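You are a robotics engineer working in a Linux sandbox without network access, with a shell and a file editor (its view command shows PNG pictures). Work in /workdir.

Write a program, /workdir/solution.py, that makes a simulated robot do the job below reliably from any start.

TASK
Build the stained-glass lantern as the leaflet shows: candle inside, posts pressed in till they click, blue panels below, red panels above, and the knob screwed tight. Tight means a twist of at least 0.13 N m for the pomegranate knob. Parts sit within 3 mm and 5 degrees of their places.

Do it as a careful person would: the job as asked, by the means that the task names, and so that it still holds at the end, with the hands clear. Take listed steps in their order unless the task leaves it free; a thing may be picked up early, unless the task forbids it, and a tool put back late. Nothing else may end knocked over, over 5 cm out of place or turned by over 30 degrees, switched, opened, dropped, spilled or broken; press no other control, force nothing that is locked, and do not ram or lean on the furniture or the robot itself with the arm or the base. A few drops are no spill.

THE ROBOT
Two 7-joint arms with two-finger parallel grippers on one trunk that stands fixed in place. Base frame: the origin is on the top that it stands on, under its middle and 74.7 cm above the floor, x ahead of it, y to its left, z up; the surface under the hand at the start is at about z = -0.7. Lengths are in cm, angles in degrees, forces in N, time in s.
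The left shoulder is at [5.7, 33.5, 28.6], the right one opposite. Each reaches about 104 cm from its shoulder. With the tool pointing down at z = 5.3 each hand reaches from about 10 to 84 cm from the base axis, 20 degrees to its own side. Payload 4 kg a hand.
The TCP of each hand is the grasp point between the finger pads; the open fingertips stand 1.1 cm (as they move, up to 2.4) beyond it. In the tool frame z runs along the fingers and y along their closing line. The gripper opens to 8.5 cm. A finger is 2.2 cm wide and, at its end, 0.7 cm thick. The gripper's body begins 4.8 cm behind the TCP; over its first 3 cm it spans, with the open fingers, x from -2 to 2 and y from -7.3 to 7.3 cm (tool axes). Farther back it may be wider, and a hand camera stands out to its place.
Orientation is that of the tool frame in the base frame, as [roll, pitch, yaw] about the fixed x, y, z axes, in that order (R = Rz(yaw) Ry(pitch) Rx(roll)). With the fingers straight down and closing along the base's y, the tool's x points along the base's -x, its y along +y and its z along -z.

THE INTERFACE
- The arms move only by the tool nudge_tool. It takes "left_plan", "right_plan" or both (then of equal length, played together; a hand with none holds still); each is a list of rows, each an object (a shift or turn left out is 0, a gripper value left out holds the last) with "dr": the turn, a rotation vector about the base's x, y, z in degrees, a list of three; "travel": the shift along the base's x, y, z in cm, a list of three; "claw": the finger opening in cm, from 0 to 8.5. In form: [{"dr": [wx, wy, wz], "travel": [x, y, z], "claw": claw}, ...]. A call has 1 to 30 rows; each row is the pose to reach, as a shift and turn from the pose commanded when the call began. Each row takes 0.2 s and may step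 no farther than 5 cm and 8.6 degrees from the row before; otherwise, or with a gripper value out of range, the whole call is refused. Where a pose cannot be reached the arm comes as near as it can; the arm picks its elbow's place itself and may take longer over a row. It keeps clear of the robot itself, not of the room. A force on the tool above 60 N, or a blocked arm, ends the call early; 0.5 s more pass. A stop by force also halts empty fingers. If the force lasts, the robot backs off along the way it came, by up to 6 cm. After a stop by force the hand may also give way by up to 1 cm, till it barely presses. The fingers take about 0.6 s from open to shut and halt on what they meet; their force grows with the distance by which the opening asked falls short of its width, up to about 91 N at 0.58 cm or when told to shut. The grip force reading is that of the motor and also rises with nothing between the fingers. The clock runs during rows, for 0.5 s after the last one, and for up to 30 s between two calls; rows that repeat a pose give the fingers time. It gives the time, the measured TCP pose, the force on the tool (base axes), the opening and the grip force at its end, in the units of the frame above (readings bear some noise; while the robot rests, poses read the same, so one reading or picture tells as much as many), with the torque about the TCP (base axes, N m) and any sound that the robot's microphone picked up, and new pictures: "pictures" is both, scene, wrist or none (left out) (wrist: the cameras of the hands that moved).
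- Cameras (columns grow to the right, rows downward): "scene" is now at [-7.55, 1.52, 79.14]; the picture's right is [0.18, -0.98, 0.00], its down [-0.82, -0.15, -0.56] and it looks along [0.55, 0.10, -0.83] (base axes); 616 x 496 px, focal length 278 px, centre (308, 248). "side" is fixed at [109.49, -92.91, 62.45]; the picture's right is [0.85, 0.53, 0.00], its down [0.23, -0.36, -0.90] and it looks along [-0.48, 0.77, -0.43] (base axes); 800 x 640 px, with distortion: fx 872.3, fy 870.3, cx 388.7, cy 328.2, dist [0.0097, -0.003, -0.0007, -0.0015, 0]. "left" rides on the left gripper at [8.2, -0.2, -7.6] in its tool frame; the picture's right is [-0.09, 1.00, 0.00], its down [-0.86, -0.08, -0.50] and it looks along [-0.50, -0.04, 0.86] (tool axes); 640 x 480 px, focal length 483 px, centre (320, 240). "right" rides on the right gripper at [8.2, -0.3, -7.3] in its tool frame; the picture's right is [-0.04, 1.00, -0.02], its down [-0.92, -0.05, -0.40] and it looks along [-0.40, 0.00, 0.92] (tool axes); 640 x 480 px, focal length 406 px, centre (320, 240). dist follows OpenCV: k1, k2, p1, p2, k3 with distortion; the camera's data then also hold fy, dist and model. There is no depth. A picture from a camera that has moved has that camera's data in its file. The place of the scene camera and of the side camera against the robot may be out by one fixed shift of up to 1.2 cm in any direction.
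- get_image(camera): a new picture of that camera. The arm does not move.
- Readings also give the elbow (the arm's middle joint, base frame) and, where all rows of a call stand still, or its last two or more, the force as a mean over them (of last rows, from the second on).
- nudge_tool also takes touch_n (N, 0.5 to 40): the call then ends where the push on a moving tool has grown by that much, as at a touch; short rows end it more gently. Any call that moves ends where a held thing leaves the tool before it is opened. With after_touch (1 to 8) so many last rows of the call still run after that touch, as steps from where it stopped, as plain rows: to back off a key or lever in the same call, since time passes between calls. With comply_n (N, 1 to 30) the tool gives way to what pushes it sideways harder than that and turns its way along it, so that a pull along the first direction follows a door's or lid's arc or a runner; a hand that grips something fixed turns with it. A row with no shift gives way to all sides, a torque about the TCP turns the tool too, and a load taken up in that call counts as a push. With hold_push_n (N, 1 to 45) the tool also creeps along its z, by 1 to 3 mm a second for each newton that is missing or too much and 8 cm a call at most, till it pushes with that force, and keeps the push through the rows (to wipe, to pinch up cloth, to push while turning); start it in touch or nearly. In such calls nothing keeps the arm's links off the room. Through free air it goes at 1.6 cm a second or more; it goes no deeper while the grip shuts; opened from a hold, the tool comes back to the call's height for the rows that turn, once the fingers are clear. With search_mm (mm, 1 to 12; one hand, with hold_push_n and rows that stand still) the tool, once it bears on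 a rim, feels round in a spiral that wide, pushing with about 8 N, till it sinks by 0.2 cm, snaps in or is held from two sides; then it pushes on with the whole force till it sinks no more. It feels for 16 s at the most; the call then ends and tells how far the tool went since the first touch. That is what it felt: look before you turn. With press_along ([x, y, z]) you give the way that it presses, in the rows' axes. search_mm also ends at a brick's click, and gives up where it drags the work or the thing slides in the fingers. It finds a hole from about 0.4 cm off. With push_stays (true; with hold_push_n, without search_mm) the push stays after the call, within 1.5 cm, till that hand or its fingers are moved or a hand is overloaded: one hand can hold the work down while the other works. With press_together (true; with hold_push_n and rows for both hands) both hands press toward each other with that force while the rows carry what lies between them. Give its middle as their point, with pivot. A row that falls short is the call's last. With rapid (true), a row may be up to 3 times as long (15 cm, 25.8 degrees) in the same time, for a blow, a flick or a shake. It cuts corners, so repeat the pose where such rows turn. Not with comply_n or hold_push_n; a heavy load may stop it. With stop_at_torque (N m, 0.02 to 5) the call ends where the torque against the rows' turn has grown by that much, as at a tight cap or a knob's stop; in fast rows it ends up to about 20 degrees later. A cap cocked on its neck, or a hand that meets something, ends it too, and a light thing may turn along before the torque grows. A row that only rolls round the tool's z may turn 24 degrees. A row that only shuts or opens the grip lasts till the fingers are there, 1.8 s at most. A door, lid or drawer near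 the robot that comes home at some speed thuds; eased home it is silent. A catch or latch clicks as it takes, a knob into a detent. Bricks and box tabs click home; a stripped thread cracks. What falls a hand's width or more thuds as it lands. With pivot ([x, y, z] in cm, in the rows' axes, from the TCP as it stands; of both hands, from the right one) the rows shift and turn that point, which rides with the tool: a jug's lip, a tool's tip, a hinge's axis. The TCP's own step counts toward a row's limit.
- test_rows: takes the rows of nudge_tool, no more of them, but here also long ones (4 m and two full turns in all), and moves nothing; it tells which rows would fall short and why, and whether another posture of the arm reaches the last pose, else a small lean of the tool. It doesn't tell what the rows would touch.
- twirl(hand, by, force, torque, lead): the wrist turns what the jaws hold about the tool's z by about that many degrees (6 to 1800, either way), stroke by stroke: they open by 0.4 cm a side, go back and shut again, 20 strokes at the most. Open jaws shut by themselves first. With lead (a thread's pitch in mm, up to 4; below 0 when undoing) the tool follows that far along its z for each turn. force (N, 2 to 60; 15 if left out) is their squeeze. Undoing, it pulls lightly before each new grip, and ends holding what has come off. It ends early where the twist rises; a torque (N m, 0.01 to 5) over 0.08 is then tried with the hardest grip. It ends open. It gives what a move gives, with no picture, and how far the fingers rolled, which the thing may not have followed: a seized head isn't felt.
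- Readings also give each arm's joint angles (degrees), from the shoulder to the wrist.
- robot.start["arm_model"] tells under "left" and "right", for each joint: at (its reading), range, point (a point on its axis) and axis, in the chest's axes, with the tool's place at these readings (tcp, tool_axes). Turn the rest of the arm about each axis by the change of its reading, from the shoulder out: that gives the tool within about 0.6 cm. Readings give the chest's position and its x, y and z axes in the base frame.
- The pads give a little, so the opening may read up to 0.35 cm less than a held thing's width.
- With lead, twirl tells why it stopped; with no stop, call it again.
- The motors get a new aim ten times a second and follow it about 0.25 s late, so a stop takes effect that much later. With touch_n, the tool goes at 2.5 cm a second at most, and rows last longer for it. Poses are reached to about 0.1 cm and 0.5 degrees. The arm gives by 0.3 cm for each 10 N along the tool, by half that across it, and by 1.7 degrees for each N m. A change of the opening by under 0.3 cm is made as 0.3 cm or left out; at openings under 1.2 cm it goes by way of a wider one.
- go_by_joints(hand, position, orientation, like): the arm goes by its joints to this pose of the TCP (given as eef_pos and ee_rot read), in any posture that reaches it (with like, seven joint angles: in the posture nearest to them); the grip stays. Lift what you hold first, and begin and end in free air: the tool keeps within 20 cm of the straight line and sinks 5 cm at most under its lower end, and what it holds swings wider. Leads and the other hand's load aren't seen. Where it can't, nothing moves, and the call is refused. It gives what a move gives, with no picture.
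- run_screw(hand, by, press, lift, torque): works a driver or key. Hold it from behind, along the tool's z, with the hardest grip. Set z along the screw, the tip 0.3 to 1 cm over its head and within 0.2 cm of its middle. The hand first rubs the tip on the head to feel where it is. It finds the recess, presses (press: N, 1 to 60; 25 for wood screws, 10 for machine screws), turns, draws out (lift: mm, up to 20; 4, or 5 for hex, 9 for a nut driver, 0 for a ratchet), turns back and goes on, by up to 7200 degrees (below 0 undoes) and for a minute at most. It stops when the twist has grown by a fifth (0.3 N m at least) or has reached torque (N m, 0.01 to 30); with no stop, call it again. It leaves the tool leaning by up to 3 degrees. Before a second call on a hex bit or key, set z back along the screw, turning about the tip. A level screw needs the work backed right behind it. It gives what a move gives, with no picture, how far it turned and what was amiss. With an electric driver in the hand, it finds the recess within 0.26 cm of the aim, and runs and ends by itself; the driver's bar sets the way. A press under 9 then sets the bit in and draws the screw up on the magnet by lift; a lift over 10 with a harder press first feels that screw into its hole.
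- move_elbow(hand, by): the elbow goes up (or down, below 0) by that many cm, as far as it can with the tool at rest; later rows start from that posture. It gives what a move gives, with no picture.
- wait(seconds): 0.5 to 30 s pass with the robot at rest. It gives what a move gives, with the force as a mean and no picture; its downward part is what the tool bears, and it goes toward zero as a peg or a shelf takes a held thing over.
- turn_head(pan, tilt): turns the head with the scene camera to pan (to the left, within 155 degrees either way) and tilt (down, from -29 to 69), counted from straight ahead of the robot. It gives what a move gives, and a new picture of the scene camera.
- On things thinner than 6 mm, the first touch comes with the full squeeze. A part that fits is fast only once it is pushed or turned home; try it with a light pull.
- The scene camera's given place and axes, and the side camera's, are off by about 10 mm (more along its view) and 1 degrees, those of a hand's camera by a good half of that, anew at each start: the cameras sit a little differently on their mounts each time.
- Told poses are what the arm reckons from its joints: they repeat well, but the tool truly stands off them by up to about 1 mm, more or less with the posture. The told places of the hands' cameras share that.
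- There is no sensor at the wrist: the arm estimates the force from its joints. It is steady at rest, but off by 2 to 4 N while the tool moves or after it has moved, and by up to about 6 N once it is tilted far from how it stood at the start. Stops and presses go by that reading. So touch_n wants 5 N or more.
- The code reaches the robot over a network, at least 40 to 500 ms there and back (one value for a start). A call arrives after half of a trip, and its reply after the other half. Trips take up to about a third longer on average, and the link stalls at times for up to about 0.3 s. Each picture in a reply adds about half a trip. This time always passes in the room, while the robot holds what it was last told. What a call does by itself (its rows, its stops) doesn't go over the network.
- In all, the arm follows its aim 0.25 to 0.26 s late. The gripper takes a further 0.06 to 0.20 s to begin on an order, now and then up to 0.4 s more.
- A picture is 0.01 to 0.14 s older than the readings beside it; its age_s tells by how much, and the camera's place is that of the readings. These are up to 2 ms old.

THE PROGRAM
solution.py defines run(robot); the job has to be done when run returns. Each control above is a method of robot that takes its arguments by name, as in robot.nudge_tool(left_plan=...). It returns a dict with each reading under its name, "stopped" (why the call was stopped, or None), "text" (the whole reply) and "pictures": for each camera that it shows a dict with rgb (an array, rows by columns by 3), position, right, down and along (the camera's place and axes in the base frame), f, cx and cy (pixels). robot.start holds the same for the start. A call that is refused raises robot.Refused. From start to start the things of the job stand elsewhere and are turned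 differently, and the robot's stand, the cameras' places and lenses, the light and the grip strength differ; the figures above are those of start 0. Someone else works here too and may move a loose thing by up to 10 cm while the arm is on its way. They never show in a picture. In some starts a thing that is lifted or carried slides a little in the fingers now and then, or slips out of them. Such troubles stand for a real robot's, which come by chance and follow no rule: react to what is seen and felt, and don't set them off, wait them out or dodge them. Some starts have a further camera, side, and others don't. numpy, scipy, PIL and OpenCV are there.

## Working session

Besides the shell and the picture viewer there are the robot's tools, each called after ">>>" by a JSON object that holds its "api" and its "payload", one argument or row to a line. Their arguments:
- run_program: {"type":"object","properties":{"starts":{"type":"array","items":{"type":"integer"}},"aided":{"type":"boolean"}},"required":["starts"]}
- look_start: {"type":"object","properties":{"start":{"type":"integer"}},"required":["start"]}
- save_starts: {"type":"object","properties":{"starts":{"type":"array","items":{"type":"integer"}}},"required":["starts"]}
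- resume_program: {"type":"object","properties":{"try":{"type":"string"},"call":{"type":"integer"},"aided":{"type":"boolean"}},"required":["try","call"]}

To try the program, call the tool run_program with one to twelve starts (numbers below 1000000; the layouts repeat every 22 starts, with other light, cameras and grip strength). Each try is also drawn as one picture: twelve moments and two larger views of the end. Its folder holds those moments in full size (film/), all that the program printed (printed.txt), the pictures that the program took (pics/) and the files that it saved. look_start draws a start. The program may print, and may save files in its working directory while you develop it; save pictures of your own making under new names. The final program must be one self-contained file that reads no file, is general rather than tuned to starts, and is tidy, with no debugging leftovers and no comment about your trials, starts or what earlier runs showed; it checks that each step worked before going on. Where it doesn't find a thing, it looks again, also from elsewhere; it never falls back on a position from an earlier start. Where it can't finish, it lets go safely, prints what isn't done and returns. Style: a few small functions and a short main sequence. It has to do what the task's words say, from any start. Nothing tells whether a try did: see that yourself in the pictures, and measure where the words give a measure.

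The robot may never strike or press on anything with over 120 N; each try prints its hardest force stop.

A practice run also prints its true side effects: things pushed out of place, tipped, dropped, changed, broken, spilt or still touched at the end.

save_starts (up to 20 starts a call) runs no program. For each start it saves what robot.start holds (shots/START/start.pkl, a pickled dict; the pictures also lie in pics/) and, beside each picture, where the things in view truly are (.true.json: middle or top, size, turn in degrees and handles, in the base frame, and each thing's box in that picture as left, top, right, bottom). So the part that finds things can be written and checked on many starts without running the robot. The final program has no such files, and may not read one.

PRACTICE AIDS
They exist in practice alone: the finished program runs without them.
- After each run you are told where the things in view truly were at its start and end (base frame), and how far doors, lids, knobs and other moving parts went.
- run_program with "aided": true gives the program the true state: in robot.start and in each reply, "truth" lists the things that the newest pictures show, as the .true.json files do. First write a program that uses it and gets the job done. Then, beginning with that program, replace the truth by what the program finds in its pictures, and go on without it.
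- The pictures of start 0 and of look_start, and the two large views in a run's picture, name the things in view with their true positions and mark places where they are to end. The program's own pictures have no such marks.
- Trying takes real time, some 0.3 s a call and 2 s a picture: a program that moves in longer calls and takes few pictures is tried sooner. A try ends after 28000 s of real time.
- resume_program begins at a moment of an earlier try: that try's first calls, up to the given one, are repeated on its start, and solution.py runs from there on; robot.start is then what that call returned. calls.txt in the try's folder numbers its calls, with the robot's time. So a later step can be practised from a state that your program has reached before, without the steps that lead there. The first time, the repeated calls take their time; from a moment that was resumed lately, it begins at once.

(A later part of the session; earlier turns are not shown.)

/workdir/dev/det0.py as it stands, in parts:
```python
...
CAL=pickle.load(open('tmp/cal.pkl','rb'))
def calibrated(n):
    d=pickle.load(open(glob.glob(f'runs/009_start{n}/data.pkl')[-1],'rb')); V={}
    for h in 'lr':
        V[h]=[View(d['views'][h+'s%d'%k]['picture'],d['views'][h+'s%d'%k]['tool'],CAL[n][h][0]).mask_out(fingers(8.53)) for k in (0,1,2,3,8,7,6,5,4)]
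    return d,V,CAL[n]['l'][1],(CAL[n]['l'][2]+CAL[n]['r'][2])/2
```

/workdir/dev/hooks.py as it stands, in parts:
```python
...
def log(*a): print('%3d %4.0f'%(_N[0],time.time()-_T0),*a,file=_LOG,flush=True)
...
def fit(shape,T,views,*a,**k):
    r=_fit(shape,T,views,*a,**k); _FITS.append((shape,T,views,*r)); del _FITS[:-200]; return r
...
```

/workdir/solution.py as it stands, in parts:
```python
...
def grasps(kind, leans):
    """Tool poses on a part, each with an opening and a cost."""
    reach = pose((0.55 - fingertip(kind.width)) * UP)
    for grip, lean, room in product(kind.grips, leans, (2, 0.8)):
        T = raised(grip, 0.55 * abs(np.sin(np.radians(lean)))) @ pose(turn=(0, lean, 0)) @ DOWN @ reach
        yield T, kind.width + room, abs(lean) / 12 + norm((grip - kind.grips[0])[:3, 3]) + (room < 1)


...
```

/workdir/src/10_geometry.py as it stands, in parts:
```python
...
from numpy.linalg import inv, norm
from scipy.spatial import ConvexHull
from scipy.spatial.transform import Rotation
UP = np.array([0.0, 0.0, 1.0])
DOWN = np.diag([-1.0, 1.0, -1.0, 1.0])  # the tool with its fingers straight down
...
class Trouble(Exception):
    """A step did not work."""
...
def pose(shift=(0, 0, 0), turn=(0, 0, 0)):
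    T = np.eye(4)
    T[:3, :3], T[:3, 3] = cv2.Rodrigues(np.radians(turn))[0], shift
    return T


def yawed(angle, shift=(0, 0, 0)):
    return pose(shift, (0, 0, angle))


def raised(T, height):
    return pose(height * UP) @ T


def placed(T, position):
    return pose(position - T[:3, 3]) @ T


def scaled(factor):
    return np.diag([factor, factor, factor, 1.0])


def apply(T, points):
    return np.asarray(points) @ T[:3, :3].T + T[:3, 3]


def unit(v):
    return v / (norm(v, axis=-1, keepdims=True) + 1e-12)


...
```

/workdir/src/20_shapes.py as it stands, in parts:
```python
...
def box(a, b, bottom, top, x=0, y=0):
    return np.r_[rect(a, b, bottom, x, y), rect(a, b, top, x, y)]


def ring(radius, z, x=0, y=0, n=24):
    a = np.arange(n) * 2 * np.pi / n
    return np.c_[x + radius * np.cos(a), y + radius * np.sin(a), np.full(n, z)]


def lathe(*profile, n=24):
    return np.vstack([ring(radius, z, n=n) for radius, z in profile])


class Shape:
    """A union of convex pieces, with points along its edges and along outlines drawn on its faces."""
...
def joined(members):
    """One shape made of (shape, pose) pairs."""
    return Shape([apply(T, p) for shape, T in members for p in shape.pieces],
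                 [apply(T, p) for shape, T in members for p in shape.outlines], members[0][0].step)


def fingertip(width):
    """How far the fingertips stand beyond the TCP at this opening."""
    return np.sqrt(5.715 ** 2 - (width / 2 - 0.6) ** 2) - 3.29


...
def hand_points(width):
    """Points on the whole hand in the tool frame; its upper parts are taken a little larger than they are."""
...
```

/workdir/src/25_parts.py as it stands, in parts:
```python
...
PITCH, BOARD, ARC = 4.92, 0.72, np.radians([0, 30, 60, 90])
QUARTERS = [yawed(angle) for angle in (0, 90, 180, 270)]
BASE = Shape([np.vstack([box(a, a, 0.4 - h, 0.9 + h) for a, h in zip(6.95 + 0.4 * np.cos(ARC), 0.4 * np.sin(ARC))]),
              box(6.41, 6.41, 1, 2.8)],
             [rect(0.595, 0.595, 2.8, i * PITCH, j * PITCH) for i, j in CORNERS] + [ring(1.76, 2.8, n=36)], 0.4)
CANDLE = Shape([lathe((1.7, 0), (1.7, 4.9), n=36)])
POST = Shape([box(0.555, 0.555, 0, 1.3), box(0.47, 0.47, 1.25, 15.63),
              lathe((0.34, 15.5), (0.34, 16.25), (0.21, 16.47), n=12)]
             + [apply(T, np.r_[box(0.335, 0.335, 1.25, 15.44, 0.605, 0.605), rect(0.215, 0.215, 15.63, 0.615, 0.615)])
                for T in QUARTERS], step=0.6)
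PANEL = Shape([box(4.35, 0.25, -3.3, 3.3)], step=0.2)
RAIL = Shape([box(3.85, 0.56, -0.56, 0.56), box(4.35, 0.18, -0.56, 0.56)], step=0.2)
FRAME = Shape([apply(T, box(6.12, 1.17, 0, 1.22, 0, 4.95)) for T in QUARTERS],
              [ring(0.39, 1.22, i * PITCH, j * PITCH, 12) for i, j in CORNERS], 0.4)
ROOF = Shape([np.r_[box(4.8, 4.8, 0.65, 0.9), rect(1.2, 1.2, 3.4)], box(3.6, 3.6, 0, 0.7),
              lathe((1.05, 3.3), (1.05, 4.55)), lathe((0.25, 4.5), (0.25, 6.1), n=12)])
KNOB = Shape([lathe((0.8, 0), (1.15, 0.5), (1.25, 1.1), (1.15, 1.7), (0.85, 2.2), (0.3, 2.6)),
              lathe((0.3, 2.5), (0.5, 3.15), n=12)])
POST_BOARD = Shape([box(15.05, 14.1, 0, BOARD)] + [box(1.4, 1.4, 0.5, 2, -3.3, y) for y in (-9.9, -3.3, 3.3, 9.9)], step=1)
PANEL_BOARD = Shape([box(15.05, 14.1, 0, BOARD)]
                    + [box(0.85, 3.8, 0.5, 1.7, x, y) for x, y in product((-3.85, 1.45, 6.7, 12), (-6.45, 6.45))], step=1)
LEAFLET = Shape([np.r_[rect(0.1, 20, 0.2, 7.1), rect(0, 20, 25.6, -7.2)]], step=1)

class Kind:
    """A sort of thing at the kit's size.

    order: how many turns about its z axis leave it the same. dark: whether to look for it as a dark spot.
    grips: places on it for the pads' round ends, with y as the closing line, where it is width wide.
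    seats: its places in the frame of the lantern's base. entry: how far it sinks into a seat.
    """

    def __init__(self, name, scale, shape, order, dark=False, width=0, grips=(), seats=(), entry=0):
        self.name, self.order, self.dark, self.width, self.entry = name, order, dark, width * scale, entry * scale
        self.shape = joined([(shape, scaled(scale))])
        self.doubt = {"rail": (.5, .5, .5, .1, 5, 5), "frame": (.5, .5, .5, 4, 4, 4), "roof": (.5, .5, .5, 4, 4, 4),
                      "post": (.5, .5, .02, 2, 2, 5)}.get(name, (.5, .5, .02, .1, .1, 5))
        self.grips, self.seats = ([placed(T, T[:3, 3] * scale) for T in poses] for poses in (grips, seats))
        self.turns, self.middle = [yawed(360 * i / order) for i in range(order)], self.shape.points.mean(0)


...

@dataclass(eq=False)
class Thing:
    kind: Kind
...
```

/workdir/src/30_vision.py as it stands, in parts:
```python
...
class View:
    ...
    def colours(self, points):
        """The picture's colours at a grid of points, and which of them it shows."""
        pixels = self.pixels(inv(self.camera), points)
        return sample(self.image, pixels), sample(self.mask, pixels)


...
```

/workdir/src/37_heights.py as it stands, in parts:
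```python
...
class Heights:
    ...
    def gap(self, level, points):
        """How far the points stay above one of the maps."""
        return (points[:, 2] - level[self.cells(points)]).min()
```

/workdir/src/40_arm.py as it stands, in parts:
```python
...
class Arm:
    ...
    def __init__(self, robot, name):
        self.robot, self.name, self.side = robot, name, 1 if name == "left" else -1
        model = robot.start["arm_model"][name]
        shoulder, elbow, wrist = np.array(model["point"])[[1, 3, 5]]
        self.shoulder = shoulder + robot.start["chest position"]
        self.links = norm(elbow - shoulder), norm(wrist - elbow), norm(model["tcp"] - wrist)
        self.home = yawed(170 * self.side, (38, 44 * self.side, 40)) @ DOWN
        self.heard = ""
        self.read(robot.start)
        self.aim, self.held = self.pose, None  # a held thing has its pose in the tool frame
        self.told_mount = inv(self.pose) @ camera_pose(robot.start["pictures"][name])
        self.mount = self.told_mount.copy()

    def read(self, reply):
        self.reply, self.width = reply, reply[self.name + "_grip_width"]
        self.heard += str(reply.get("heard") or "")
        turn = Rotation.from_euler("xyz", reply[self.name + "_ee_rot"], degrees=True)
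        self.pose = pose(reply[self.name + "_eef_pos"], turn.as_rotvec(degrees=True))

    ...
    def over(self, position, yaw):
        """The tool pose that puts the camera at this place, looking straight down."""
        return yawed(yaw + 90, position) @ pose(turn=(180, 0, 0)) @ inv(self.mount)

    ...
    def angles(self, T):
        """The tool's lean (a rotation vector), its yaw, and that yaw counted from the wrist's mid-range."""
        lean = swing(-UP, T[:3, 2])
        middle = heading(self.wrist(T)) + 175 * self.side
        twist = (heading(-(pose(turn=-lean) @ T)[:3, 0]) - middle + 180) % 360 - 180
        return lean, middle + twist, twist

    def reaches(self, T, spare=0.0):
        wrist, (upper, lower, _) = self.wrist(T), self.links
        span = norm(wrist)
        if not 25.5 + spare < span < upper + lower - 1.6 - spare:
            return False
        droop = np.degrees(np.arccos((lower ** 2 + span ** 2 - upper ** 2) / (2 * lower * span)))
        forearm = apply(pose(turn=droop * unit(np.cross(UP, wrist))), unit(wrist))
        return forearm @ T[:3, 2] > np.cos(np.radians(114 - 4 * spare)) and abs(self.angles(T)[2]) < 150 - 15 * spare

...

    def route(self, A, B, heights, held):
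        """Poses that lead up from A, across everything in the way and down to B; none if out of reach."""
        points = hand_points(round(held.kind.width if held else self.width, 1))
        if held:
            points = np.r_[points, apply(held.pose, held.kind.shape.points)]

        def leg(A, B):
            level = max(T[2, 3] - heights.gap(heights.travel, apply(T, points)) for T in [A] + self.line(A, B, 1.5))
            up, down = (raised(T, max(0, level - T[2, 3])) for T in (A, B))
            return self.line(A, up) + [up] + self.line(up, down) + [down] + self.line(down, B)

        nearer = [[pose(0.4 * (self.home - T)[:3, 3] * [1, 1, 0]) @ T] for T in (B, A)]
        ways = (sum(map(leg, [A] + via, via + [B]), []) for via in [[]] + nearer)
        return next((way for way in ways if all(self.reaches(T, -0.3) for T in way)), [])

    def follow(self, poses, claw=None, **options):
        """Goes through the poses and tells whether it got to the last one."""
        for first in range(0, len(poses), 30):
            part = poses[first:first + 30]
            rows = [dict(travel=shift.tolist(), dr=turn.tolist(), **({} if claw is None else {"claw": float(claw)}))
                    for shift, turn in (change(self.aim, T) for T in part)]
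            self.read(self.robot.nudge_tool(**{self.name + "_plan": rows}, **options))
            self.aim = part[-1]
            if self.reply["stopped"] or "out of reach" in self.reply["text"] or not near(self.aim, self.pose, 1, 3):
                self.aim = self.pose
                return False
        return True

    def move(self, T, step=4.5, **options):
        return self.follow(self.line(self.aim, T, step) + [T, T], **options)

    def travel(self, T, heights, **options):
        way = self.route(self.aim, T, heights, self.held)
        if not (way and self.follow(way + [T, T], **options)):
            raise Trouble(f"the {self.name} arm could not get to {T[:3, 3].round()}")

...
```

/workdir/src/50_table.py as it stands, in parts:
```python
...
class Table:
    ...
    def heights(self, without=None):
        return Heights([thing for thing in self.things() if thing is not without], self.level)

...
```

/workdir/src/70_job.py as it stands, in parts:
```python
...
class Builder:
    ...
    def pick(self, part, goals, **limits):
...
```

View /workdir/tmp/a.jpg

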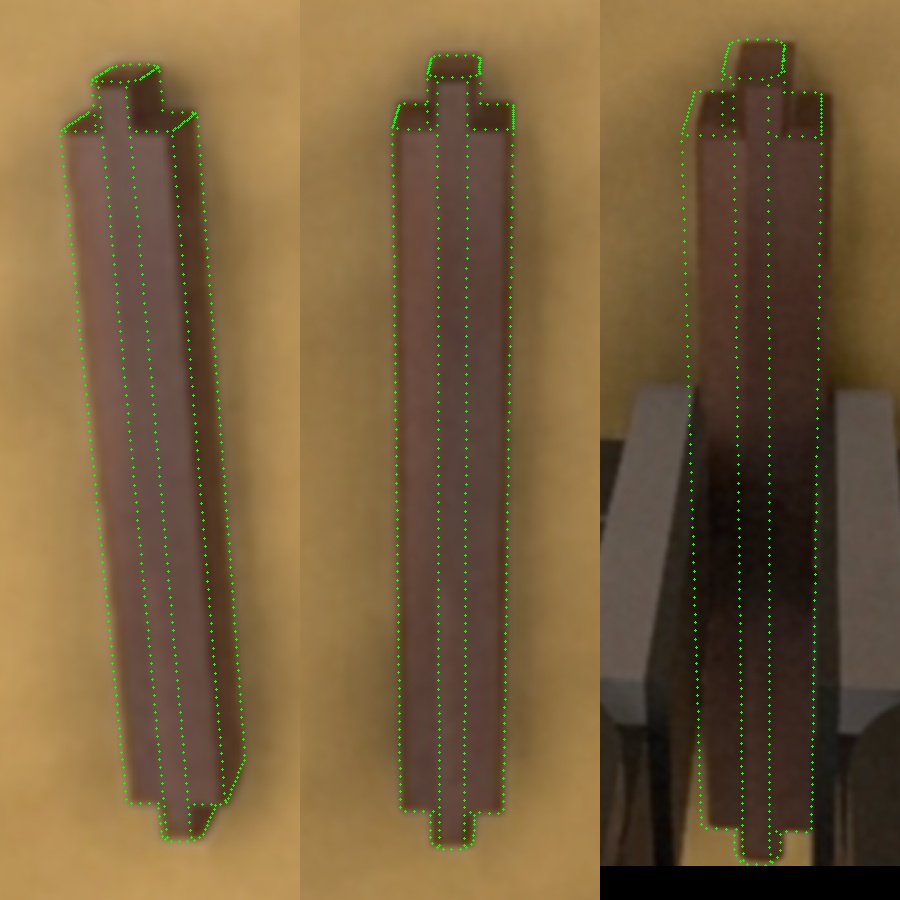

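```bash
cd /workdir && python - <<'EOF'
s=open('src/20_shapes.py').read()
s=s.replace('''def ring(''','''def slat(a, b, c):
    """A box about the origin whose four edges along x are bevelled."""
    return np.r_[box(a, b, 0.13 - c, c - 0.13), box(a, b - 0.1, -c, c)]


def ring(''',1)
open('src/20_shapes.py','w').write(s)
s=open('src/25_parts.py').read()
s=s.replace("PANEL = Shape([box(4.35, 0.25, -3.3, 3.3)], step=0.2)","PANEL = Shape([slat(4.32, 0.235, 3.3)], step=0.2)")
s=s.replace("RAIL = Shape([box(3.85, 0.56, -0.56, 0.56), box(4.35, 0.18, -0.56, 0.56)], step=0.2)","RAIL = Shape([box(3.82, 0.567, -0.567, 0.567), slat(4.32, 0.24, 0.55)], step=0.2)")
s=s[:s.index('class Kind')].rstrip()+'''
PEDESTAL = Shape([lathe((6, 0), (6, 35), n=12), box(6.5, 6.5, 0, 1.5)], step=1)


@dataclass(eq=False)
class Grasp:
    """The tool's pose on a part, the part's width there, the opening to come with, and how poor a choice it is."""
    pose: np.ndarray
    width: float
    opening: float
    cost: float

    @cached_property
    def hand(self):
        """Points on the open and on the closed hand, in the tool frame."""
        closed = hand_points(round(self.width, 1))
        return np.r_[hand_points(round(self.opening, 1)), closed[closed[:, 2] > -3] - 0.15 * UP]


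class Kind:
    """A sort of thing at the kit's size.

    turns: the rotations that leave it the same. doubt: how freely it can stand, along and about its axes.
    grips: places for the pads' round ends (y is the closing line), each with the width there; the first is best.
    seats: its places in the frame of the lantern's base. entry: how far it sinks into a seat.
    """

    def __init__(self, name, scale, shape, turns=(), doubt=(), grips=(), leans=(), seats=(), entry=0):
        self.name, self.turns, self.doubt, self.entry, self.grasps = name, turns, doubt, entry * scale, []
        self.shape = joined([(shape, scaled(scale))])
        self.middle, self.seats = self.shape.points.mean(0), [placed(T, T[:3, 3] * scale) for T in seats]
        for (grip, width), lean, room in product(grips, leans, (2, 0.8)):
            T = placed(grip, grip[:3, 3] * scale) @ pose(0.55 * abs(np.sin(np.radians(lean))) * UP, (0, lean, 0))
            T = T @ DOWN @ pose((0.55 - fingertip(width * scale)) * UP)
            cost = abs(lean) / 12 + norm((grip - grips[0][0])[:3, 3]) + (room < 1)
            self.grasps.append(Grasp(T, width * scale, min(width * scale + room, 8.5), cost))


def kit(s):
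    def sides(z, x=0):
        return [T @ pose((x, PITCH, z)) for T in QUARTERS]

    def across(x, y):
        return pose((x, y, 0), (-90, 0, 0))

    flips = [pose(turn=turn) for turn in ((0, 0, 0), (0, 0, 180), (180, 0, 0), (0, 180, 0))]
    round_, flat = [yawed(a) for a in range(0, 360, 30)], (.5, .5, .02, .1, .1, 5)
    small, wide = range(-40, 41, 10), [*range(-60, 61, 10), -90, 90]
    panel = [(pose((x, 0, z)), 0.48) for x, z in product((0, -1.2, 1.2, -2.2, 2.2), (2.1, 2.6))]
    panel += [(across(x, 0.33), 6.6) for x in (-1.5, 1.5, -2.3, 2.3, -3.2, 3.2)]
    rail = [(pose((x, 0, 0.15)), 1.13) for x in (0, -0.8, 0.8, -1.5, 1.5, -3, 3)]
    rail += [(across(x, 0.15), 1.13) for x in (-1.2, 1.2, -2.8, 2.8)]
    return {kind.name: kind for kind in [
        Kind("base", s, BASE, QUARTERS, flat, [(yawed(a, (0, 3.9, 2.2)), 5.05) for a in (0, 180)], small),
        Kind("candle", s, CANDLE, round_, flat, [(pose(3.1 * UP), 3.4)], wide, [pose(1.27 * UP)], 1.53),
        Kind("post", s, POST, QUARTERS, (.5, .5, .02, 2, 2, 5), [(pose((x, 0, 13.4)), 1.89) for x in (0, -0.3, 0.3)],
             wide, sides(1.55, PITCH), 1.25),
        Kind("blue panel", s, PANEL, flips, flat, panel, small, sides(6.1), 14.4),
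        Kind("rail", s, RAIL, flips, (.5, .5, .5, .1, 5, 5), rail, small, sides(9.97), 7.8),
        Kind("red panel", s, PANEL, flips, flat, panel, small, sides(13.83), 6.65),
        Kind("frame", s, FRAME, QUARTERS, FREE, [(yawed(a, (0, 4.95, 0.72)), 2.34) for a in (0, 180)], small,
             [pose(17.18 * UP)], 0.85),
        Kind("roof", s, ROOF, QUARTERS, FREE, [(yawed(a, 4.1 * UP), 2.1) for a in (0, 45)], small,
             [pose(17.75 * UP)], 0.65),
        Kind("knob", s, KNOB, round_, flat, [(pose(0.9 * UP), 2.5)], wide, [pose(22.3 * UP)], 1.55),
        Kind("post board", s, POST_BOARD), Kind("panel board", s, PANEL_BOARD),
        Kind("leaflet", 1, LEAFLET), Kind("pedestal", 1, PEDESTAL)]}


'''+s[s.index('@dataclass(eq=False)\nclass Thing'):]
s=s.replace("QUARTERS = [","FREE = (.5, .5, .5, 5, 5, 5)\nQUARTERS = [",1)
open('src/25_parts.py','w').write(s)

s=open('src/40_arm.py').read()
s=s.replace("(38, 44 * self.side, 40)","(34, 50 * self.side, 40)")
s=s.replace('''        if not 25.5 + spare < span < upper + lower - 1.6 - spare:
            return False''','''        if not 25.5 + spare < span < upper + lower - 1.6 - spare or T[2, 2] > -0.55 or T[1, 3] * self.side < -26:
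            return False''')
s=s.replace('''    def route(self, A, B, heights, held):
        """Poses that lead up from A, across everything in the way and down to B; none if out of reach."""
        points = hand_points(round(held.kind.width if held else self.width, 1))
''','''    def route(self, A, B, heights, width, held):
        """Poses that lead up from A, across everything in the way and down to B; none if out of reach."""
        points = hand_points(round(width, 1))
''')
s=s.replace('''                self.aim = self.pose
                return False
''','''                self.aim = self.pose
                if "left the tool" in self.reply["text"]:
                    self.held = None
                    raise Trouble(f"a part slipped from the {self.name} hand")
                return False
''')
s=s.replace('''    def travel(self, T, heights, **options):
        way = self.route(self.aim, T, heights, self.held)
        if not (way and self.follow(way + [T, T], **options)):''','''    def travel(self, T, heights, claw=None):
        way = self.route(self.aim, T, heights, claw or self.width, self.held)
        if not (way and self.follow(way + [T, T], claw)):''')
open('src/40_arm.py','w').write(s)
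EOF
cat > src/60_plan.py <<'EOF'
# ---------------------------------------------------------------- planning a move

HOVER = 1.5  # how far above its seat's mouth a part is lined up
BACK = pose(-5 * UP)  # from a grasp to where its approach begins


@dataclass
class Hold:
    """An arm holding a part that is at this pose, and how awkward that is."""
    arm: Arm
    grasp: Grasp
    pose: np.ndarray
    cost: float = 0.0

    @property
    def tool(self):
        return self.pose @ self.grasp.pose


@dataclass
class Plan:
    """Where a part is taken and where it is put, and on the way perhaps given and taken over."""
    start: Hold
    goal: Hold
    seated: bool = False
    meeting: tuple = ()


def strain(arm, T, hand, heights):
    """How awkward a tool pose is; infinite where it is out of reach or the hand would touch something."""
    if not (arm.reaches(T) and arm.reaches(T @ BACK)) or heights.gap(heights.close, points := apply(T, hand)) < 0.02:
        return np.inf
    cramped = heights.gap(heights.roomy, points) < 0.02
    return (arm.angles(T)[2] / 100) ** 2 + cramped + sum(not arm.reaches(raised(T, h), 1) for h in (0, 15))


class Planner:
    """Finds the next move for one part."""

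    def __init__(self, arms, table, part):
        self.table, self.part, self.kind, self.heights = table, part, part.kind, table.heights(part)
        self.ways = [Hold(arm, grasp, part.pose, grasp.cost + 2 * i)
                     for i, arm in enumerate(arms) for grasp in self.kind.grasps]
        self.picks = self.holds(self.ways, [part.pose])

    def holds(self, ways, poses):
        """Those of the ways that can hold the part at one of the poses, the easiest first."""
        found = []
        for way in ways:
            options = [(P, strain(way.arm, P @ way.grasp.pose, way.grasp.hand, self.heights) + 3 * i / len(poses))
                       for i, T in enumerate(poses) for P in T @ self.kind.turns if (P @ way.grasp.pose)[2, 2] < -0.5]
            T, cost = min(options, key=last, default=(None, np.inf))
            found.append(Hold(way.arm, way.grasp, T, way.cost + cost))
        return sorted((hold for hold in found if hold.cost < np.inf), key=lambda hold: hold.cost)

    def carries(self, start, goal, height=HOVER):
        held = Thing(self.kind, inv(start.grasp.pose))
        return start.arm.route(start.tool, raised(goal.tool, height), self.heights, start.grasp.width, held)

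    def seat_holds(self, ways):
        """Holds at the free seat that is farthest away. The knob has to be held along its axis."""
        seats = self.table.free_seats(self.kind) or [self.table.base @ T for T in self.kind.seats]
        seat = max(seats, key=lambda T: norm(T[:3, 3] - self.ways[0].arm.shoulder))
        return self.holds([way for way in ways if self.kind.name != "knob" or way.grasp.pose[2, 2] < -0.999], [seat])

    def to_seat(self):
        for goal in self.seat_holds(self.picks):
            start = next(pick for pick in self.picks if pick.arm is goal.arm and pick.grasp is goal.grasp)
            if self.carries(start, goal, self.kind.entry + 2 * HOVER):
                return Plan(start, goal, seated=True)

    def to_table(self, places):
        for start in self.picks:
            for goal in self.holds([start], places):
                if self.carries(start, goal):
                    return Plan(start, goal)

    def meeting(self, giver, taker):
        """Two holds in the air, with each hand leaning to its own side and well clear of the other."""
        giver_hand = cKDTree(apply(giver.grasp.pose, giver.grasp.hand))
        for turn in self.kind.turns:
            G = turn @ taker.grasp.pose
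            if giver_hand.query(apply(G, taker.grasp.hand), distance_upper_bound=2)[0].min() > 1.2:
                axes = [(0, -hold.arm.side, -1) for hold in (giver, taker)], [giver.grasp.pose[:3, 2], G[:3, 2]]
                R = pose(turn=Rotation.align_vectors(*axes)[0].as_rotvec(degrees=True))
                for T in (yawed(yaw, (44, 0, 32)) @ R for yaw in (0, -25, 25)):
                    pair = Hold(giver.arm, giver.grasp, T), Hold(taker.arm, taker.grasp, T @ turn)
                    if all(strain(hold.arm, hold.tool, hold.grasp.hand, self.heights) < 2 for hold in pair):
                        return pair

    def by_other_hand(self, places):
        """The other hand takes the part over and stands it up."""
        upright = [way for way in self.ways if way.grasp.pose[2, 2] < -0.9 and way.grasp.opening > way.grasp.width + 1]
        for start, taker in sorted(product(self.picks, upright), key=lambda pair: pair[0].cost + pair[1].cost):
            square = abs(start.grasp.pose[:3, 2] @ taker.grasp.pose[:3, 2]) < 0.5
            if start.arm is not taker.arm and square and (pair := self.meeting(start, taker)):
                for goal in self.holds([taker], places):
                    if self.carries(start, pair[0]) and self.carries(pair[1], goal):
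                        return Plan(start, goal, meeting=pair)

    def to_better_place(self):
        """Stands the part where it can be taken for its seat; failing that, lays it with its top toward the robot."""
        ways = self.seat_holds(self.ways)[:3]
        places = [T for T in self.table.free_places(self.part) if self.holds(ways, [T])][:60]
        lying = self.table.free_places(self.part, (0, -90, 0), (-30, 0, 30))[:60]
        if self.kind.name == "post":
            return self.to_table(lying)
        return self.to_table(places) or self.by_other_hand(places) or self.to_table(lying)


EOF
sed -i 's/from scipy.spatial import ConvexHull/from scipy.spatial import ConvexHull, cKDTree/' src/10_geometry.py; cat dev/det0.py dev/det5.py dev/plan0.py
```

```text
exec(open('dev/env.py').read())
CAL=pickle.load(open('tmp/cal.pkl','rb'))
def calibrated(n):
    d=pickle.load(open(glob.glob(f'runs/009_start{n}/data.pkl')[-1],'rb')); V={}
    for h in 'lr':
        V[h]=[View(d['views'][h+'s%d'%k]['picture'],d['views'][h+'s%d'%k]['tool'],CAL[n][h][0]).mask_out(fingers(8.53)) for k in (0,1,2,3,8,7,6,5,4)]
    return d,V,CAL[n]['l'][1],(CAL[n]['l'][2]+CAL[n]['r'][2])/2
exec(open('dev/det0.py').read())
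for n in list(CAL)[int(sys.argv[1])::2]:
    d,V,B,s=calibrated(n); t=time.time(); tb=Table(B,s); tb.take_stock(V['l'],V['r']); t=time.time()-t
    bad=[]
    for x in d['truth'][1:]:
        e,p=min(((norm(x['centre'][:2]-p.pose[:2,3]),p) for p in tb.loose),key=lambda a:a[0])
        tilt=np.degrees(np.arccos(abs(p.pose[2,2])))
        if e>.3 or not all(w in x['name'] for w in p.kind.name.split()) or abs(tilt-x['tilt'])>3: bad.append((x['name'],x['tilt'],p.kind.name,round(e,2),round(tilt)))
    print(n,len(tb.loose),[f.pose[:2,3].round(1).tolist() for f in tb.fixtures],np.sort([redness(p.pose,V['r']) for p in tb.loose if 'panel' in p.kind.name]).round(2),'%.2f'%tint(V['r'],apply(B,ring(3.3,2.8,n=60)),(1,0,-1)),'%.0fs'%t,bad or '')
    pickle.dump((B,s,[(t.kind.name,t.pose) for t in tb.loose],[(t.kind.name,t.pose) for t in tb.fixtures]),open(f'tmp/stock{n}.pkl','wb'))
exec(open('dev/env.py').read())
def setup(n):
    class Rb: start=pickle.load(open(f'runs/009_start{n}/data.pkl','rb'))['start']
    b=Builder(Rb); B,s,loose,fix=pickle.load(open(f'tmp/stock{n}.pkl','rb')); t=b.table=Table(B,s)
    t.loose=[Thing(t.kinds[k],T) for k,T in loose]; t.fixtures=[Thing(t.kinds[k],T) for k,T in fix]; return b,t
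if __name__=='__main__':
    b,t=setup(24)
    for p in t.loose:
        t0=time.time(); arms=b.nearest_first(p.pose); g=max((t.base@T for T in p.kind.seats),key=lambda T:norm(T[:3,3]-arms[0].shoulder))
        pl=choose(arms,p,[g],t.heights(p)); print(p.kind.name,show(p.pose),pl and (pl.arm.name,show(pl.grasp),round(pl.opening,1)),'%.1f'%(time.time()-t0))
```

```bash
cd /workdir && cat > dev/col.py <<'EOF'
exec(open('dev/det0.py').read())
rows=[]
for n in CAL:
    d,V,B,s=calibrated(n); vs=V['r']
    W=np.median(np.vstack([c[m>.9] for c,m in (v.colours(apply(B,s*ring(3.3,2.8,n=60))[None]) for v in vs)]),0); W=np.log(W+10)
    for x in d['truth']:
        if 'panel' in x['name']:
            T=yawed(x['yaw'],x['centre']); T=fit(joined([(PANEL,scaled(s))]),T,vs,(.5,.5,0,0,0,2))[0]
            g=apply(T,list(product(np.linspace(-3.3,3.3,24),[0],np.linspace(-1.5,2.2,12))))
            u=sorted((v for v in vs if v.colours(g[None])[1].mean()>.6),key=lambda v:abs(unit((v.camera-T)[:3,3])@T[:3,1]))[-2:]
            L=np.log(np.vstack([c[m>.9] for c,m in (v.colours(g[None]) for v in u)])+10)-W
            rg=L@(1,-1,0); rb=L@(1,0,-1); P=np.percentile
            rows.append((n,'red' in x['name'],P(rb,8),P(rb,25),P(rg,25),P(rg,50),P(rg,75),P(rg,90),rg.mean(),P(rg,75)+P(rb,15),P(rg,50)+P(rb,25)))
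R=np.array(rows,float); r=R[R[:,1]==1,2:]; b=R[R[:,1]==0,2:]
for k,v in (('red med',np.median(r,0)),('red min',r.min(0)),('blue max',b.max(0)),('blue med',np.median(b,0))): print(k,v)
EOF
export OMP_NUM_THREADS=1 OPENBLAS_NUM_THREADS=1; python dev/col.py
```

```text
red med [0.093 0.209 0.025 0.081 0.162 0.259 0.086 0.331 0.291]
red min [-0.069  0.124 -0.023  0.002  0.052  0.117  0.012  0.155  0.127]
blue max [-0.024  0.023 -0.014  0.014  0.054  0.077  0.008 -0.009  0.027]
blue med [-0.312 -0.201 -0.076 -0.026  0.015  0.04  -0.029 -0.256 -0.224]
```

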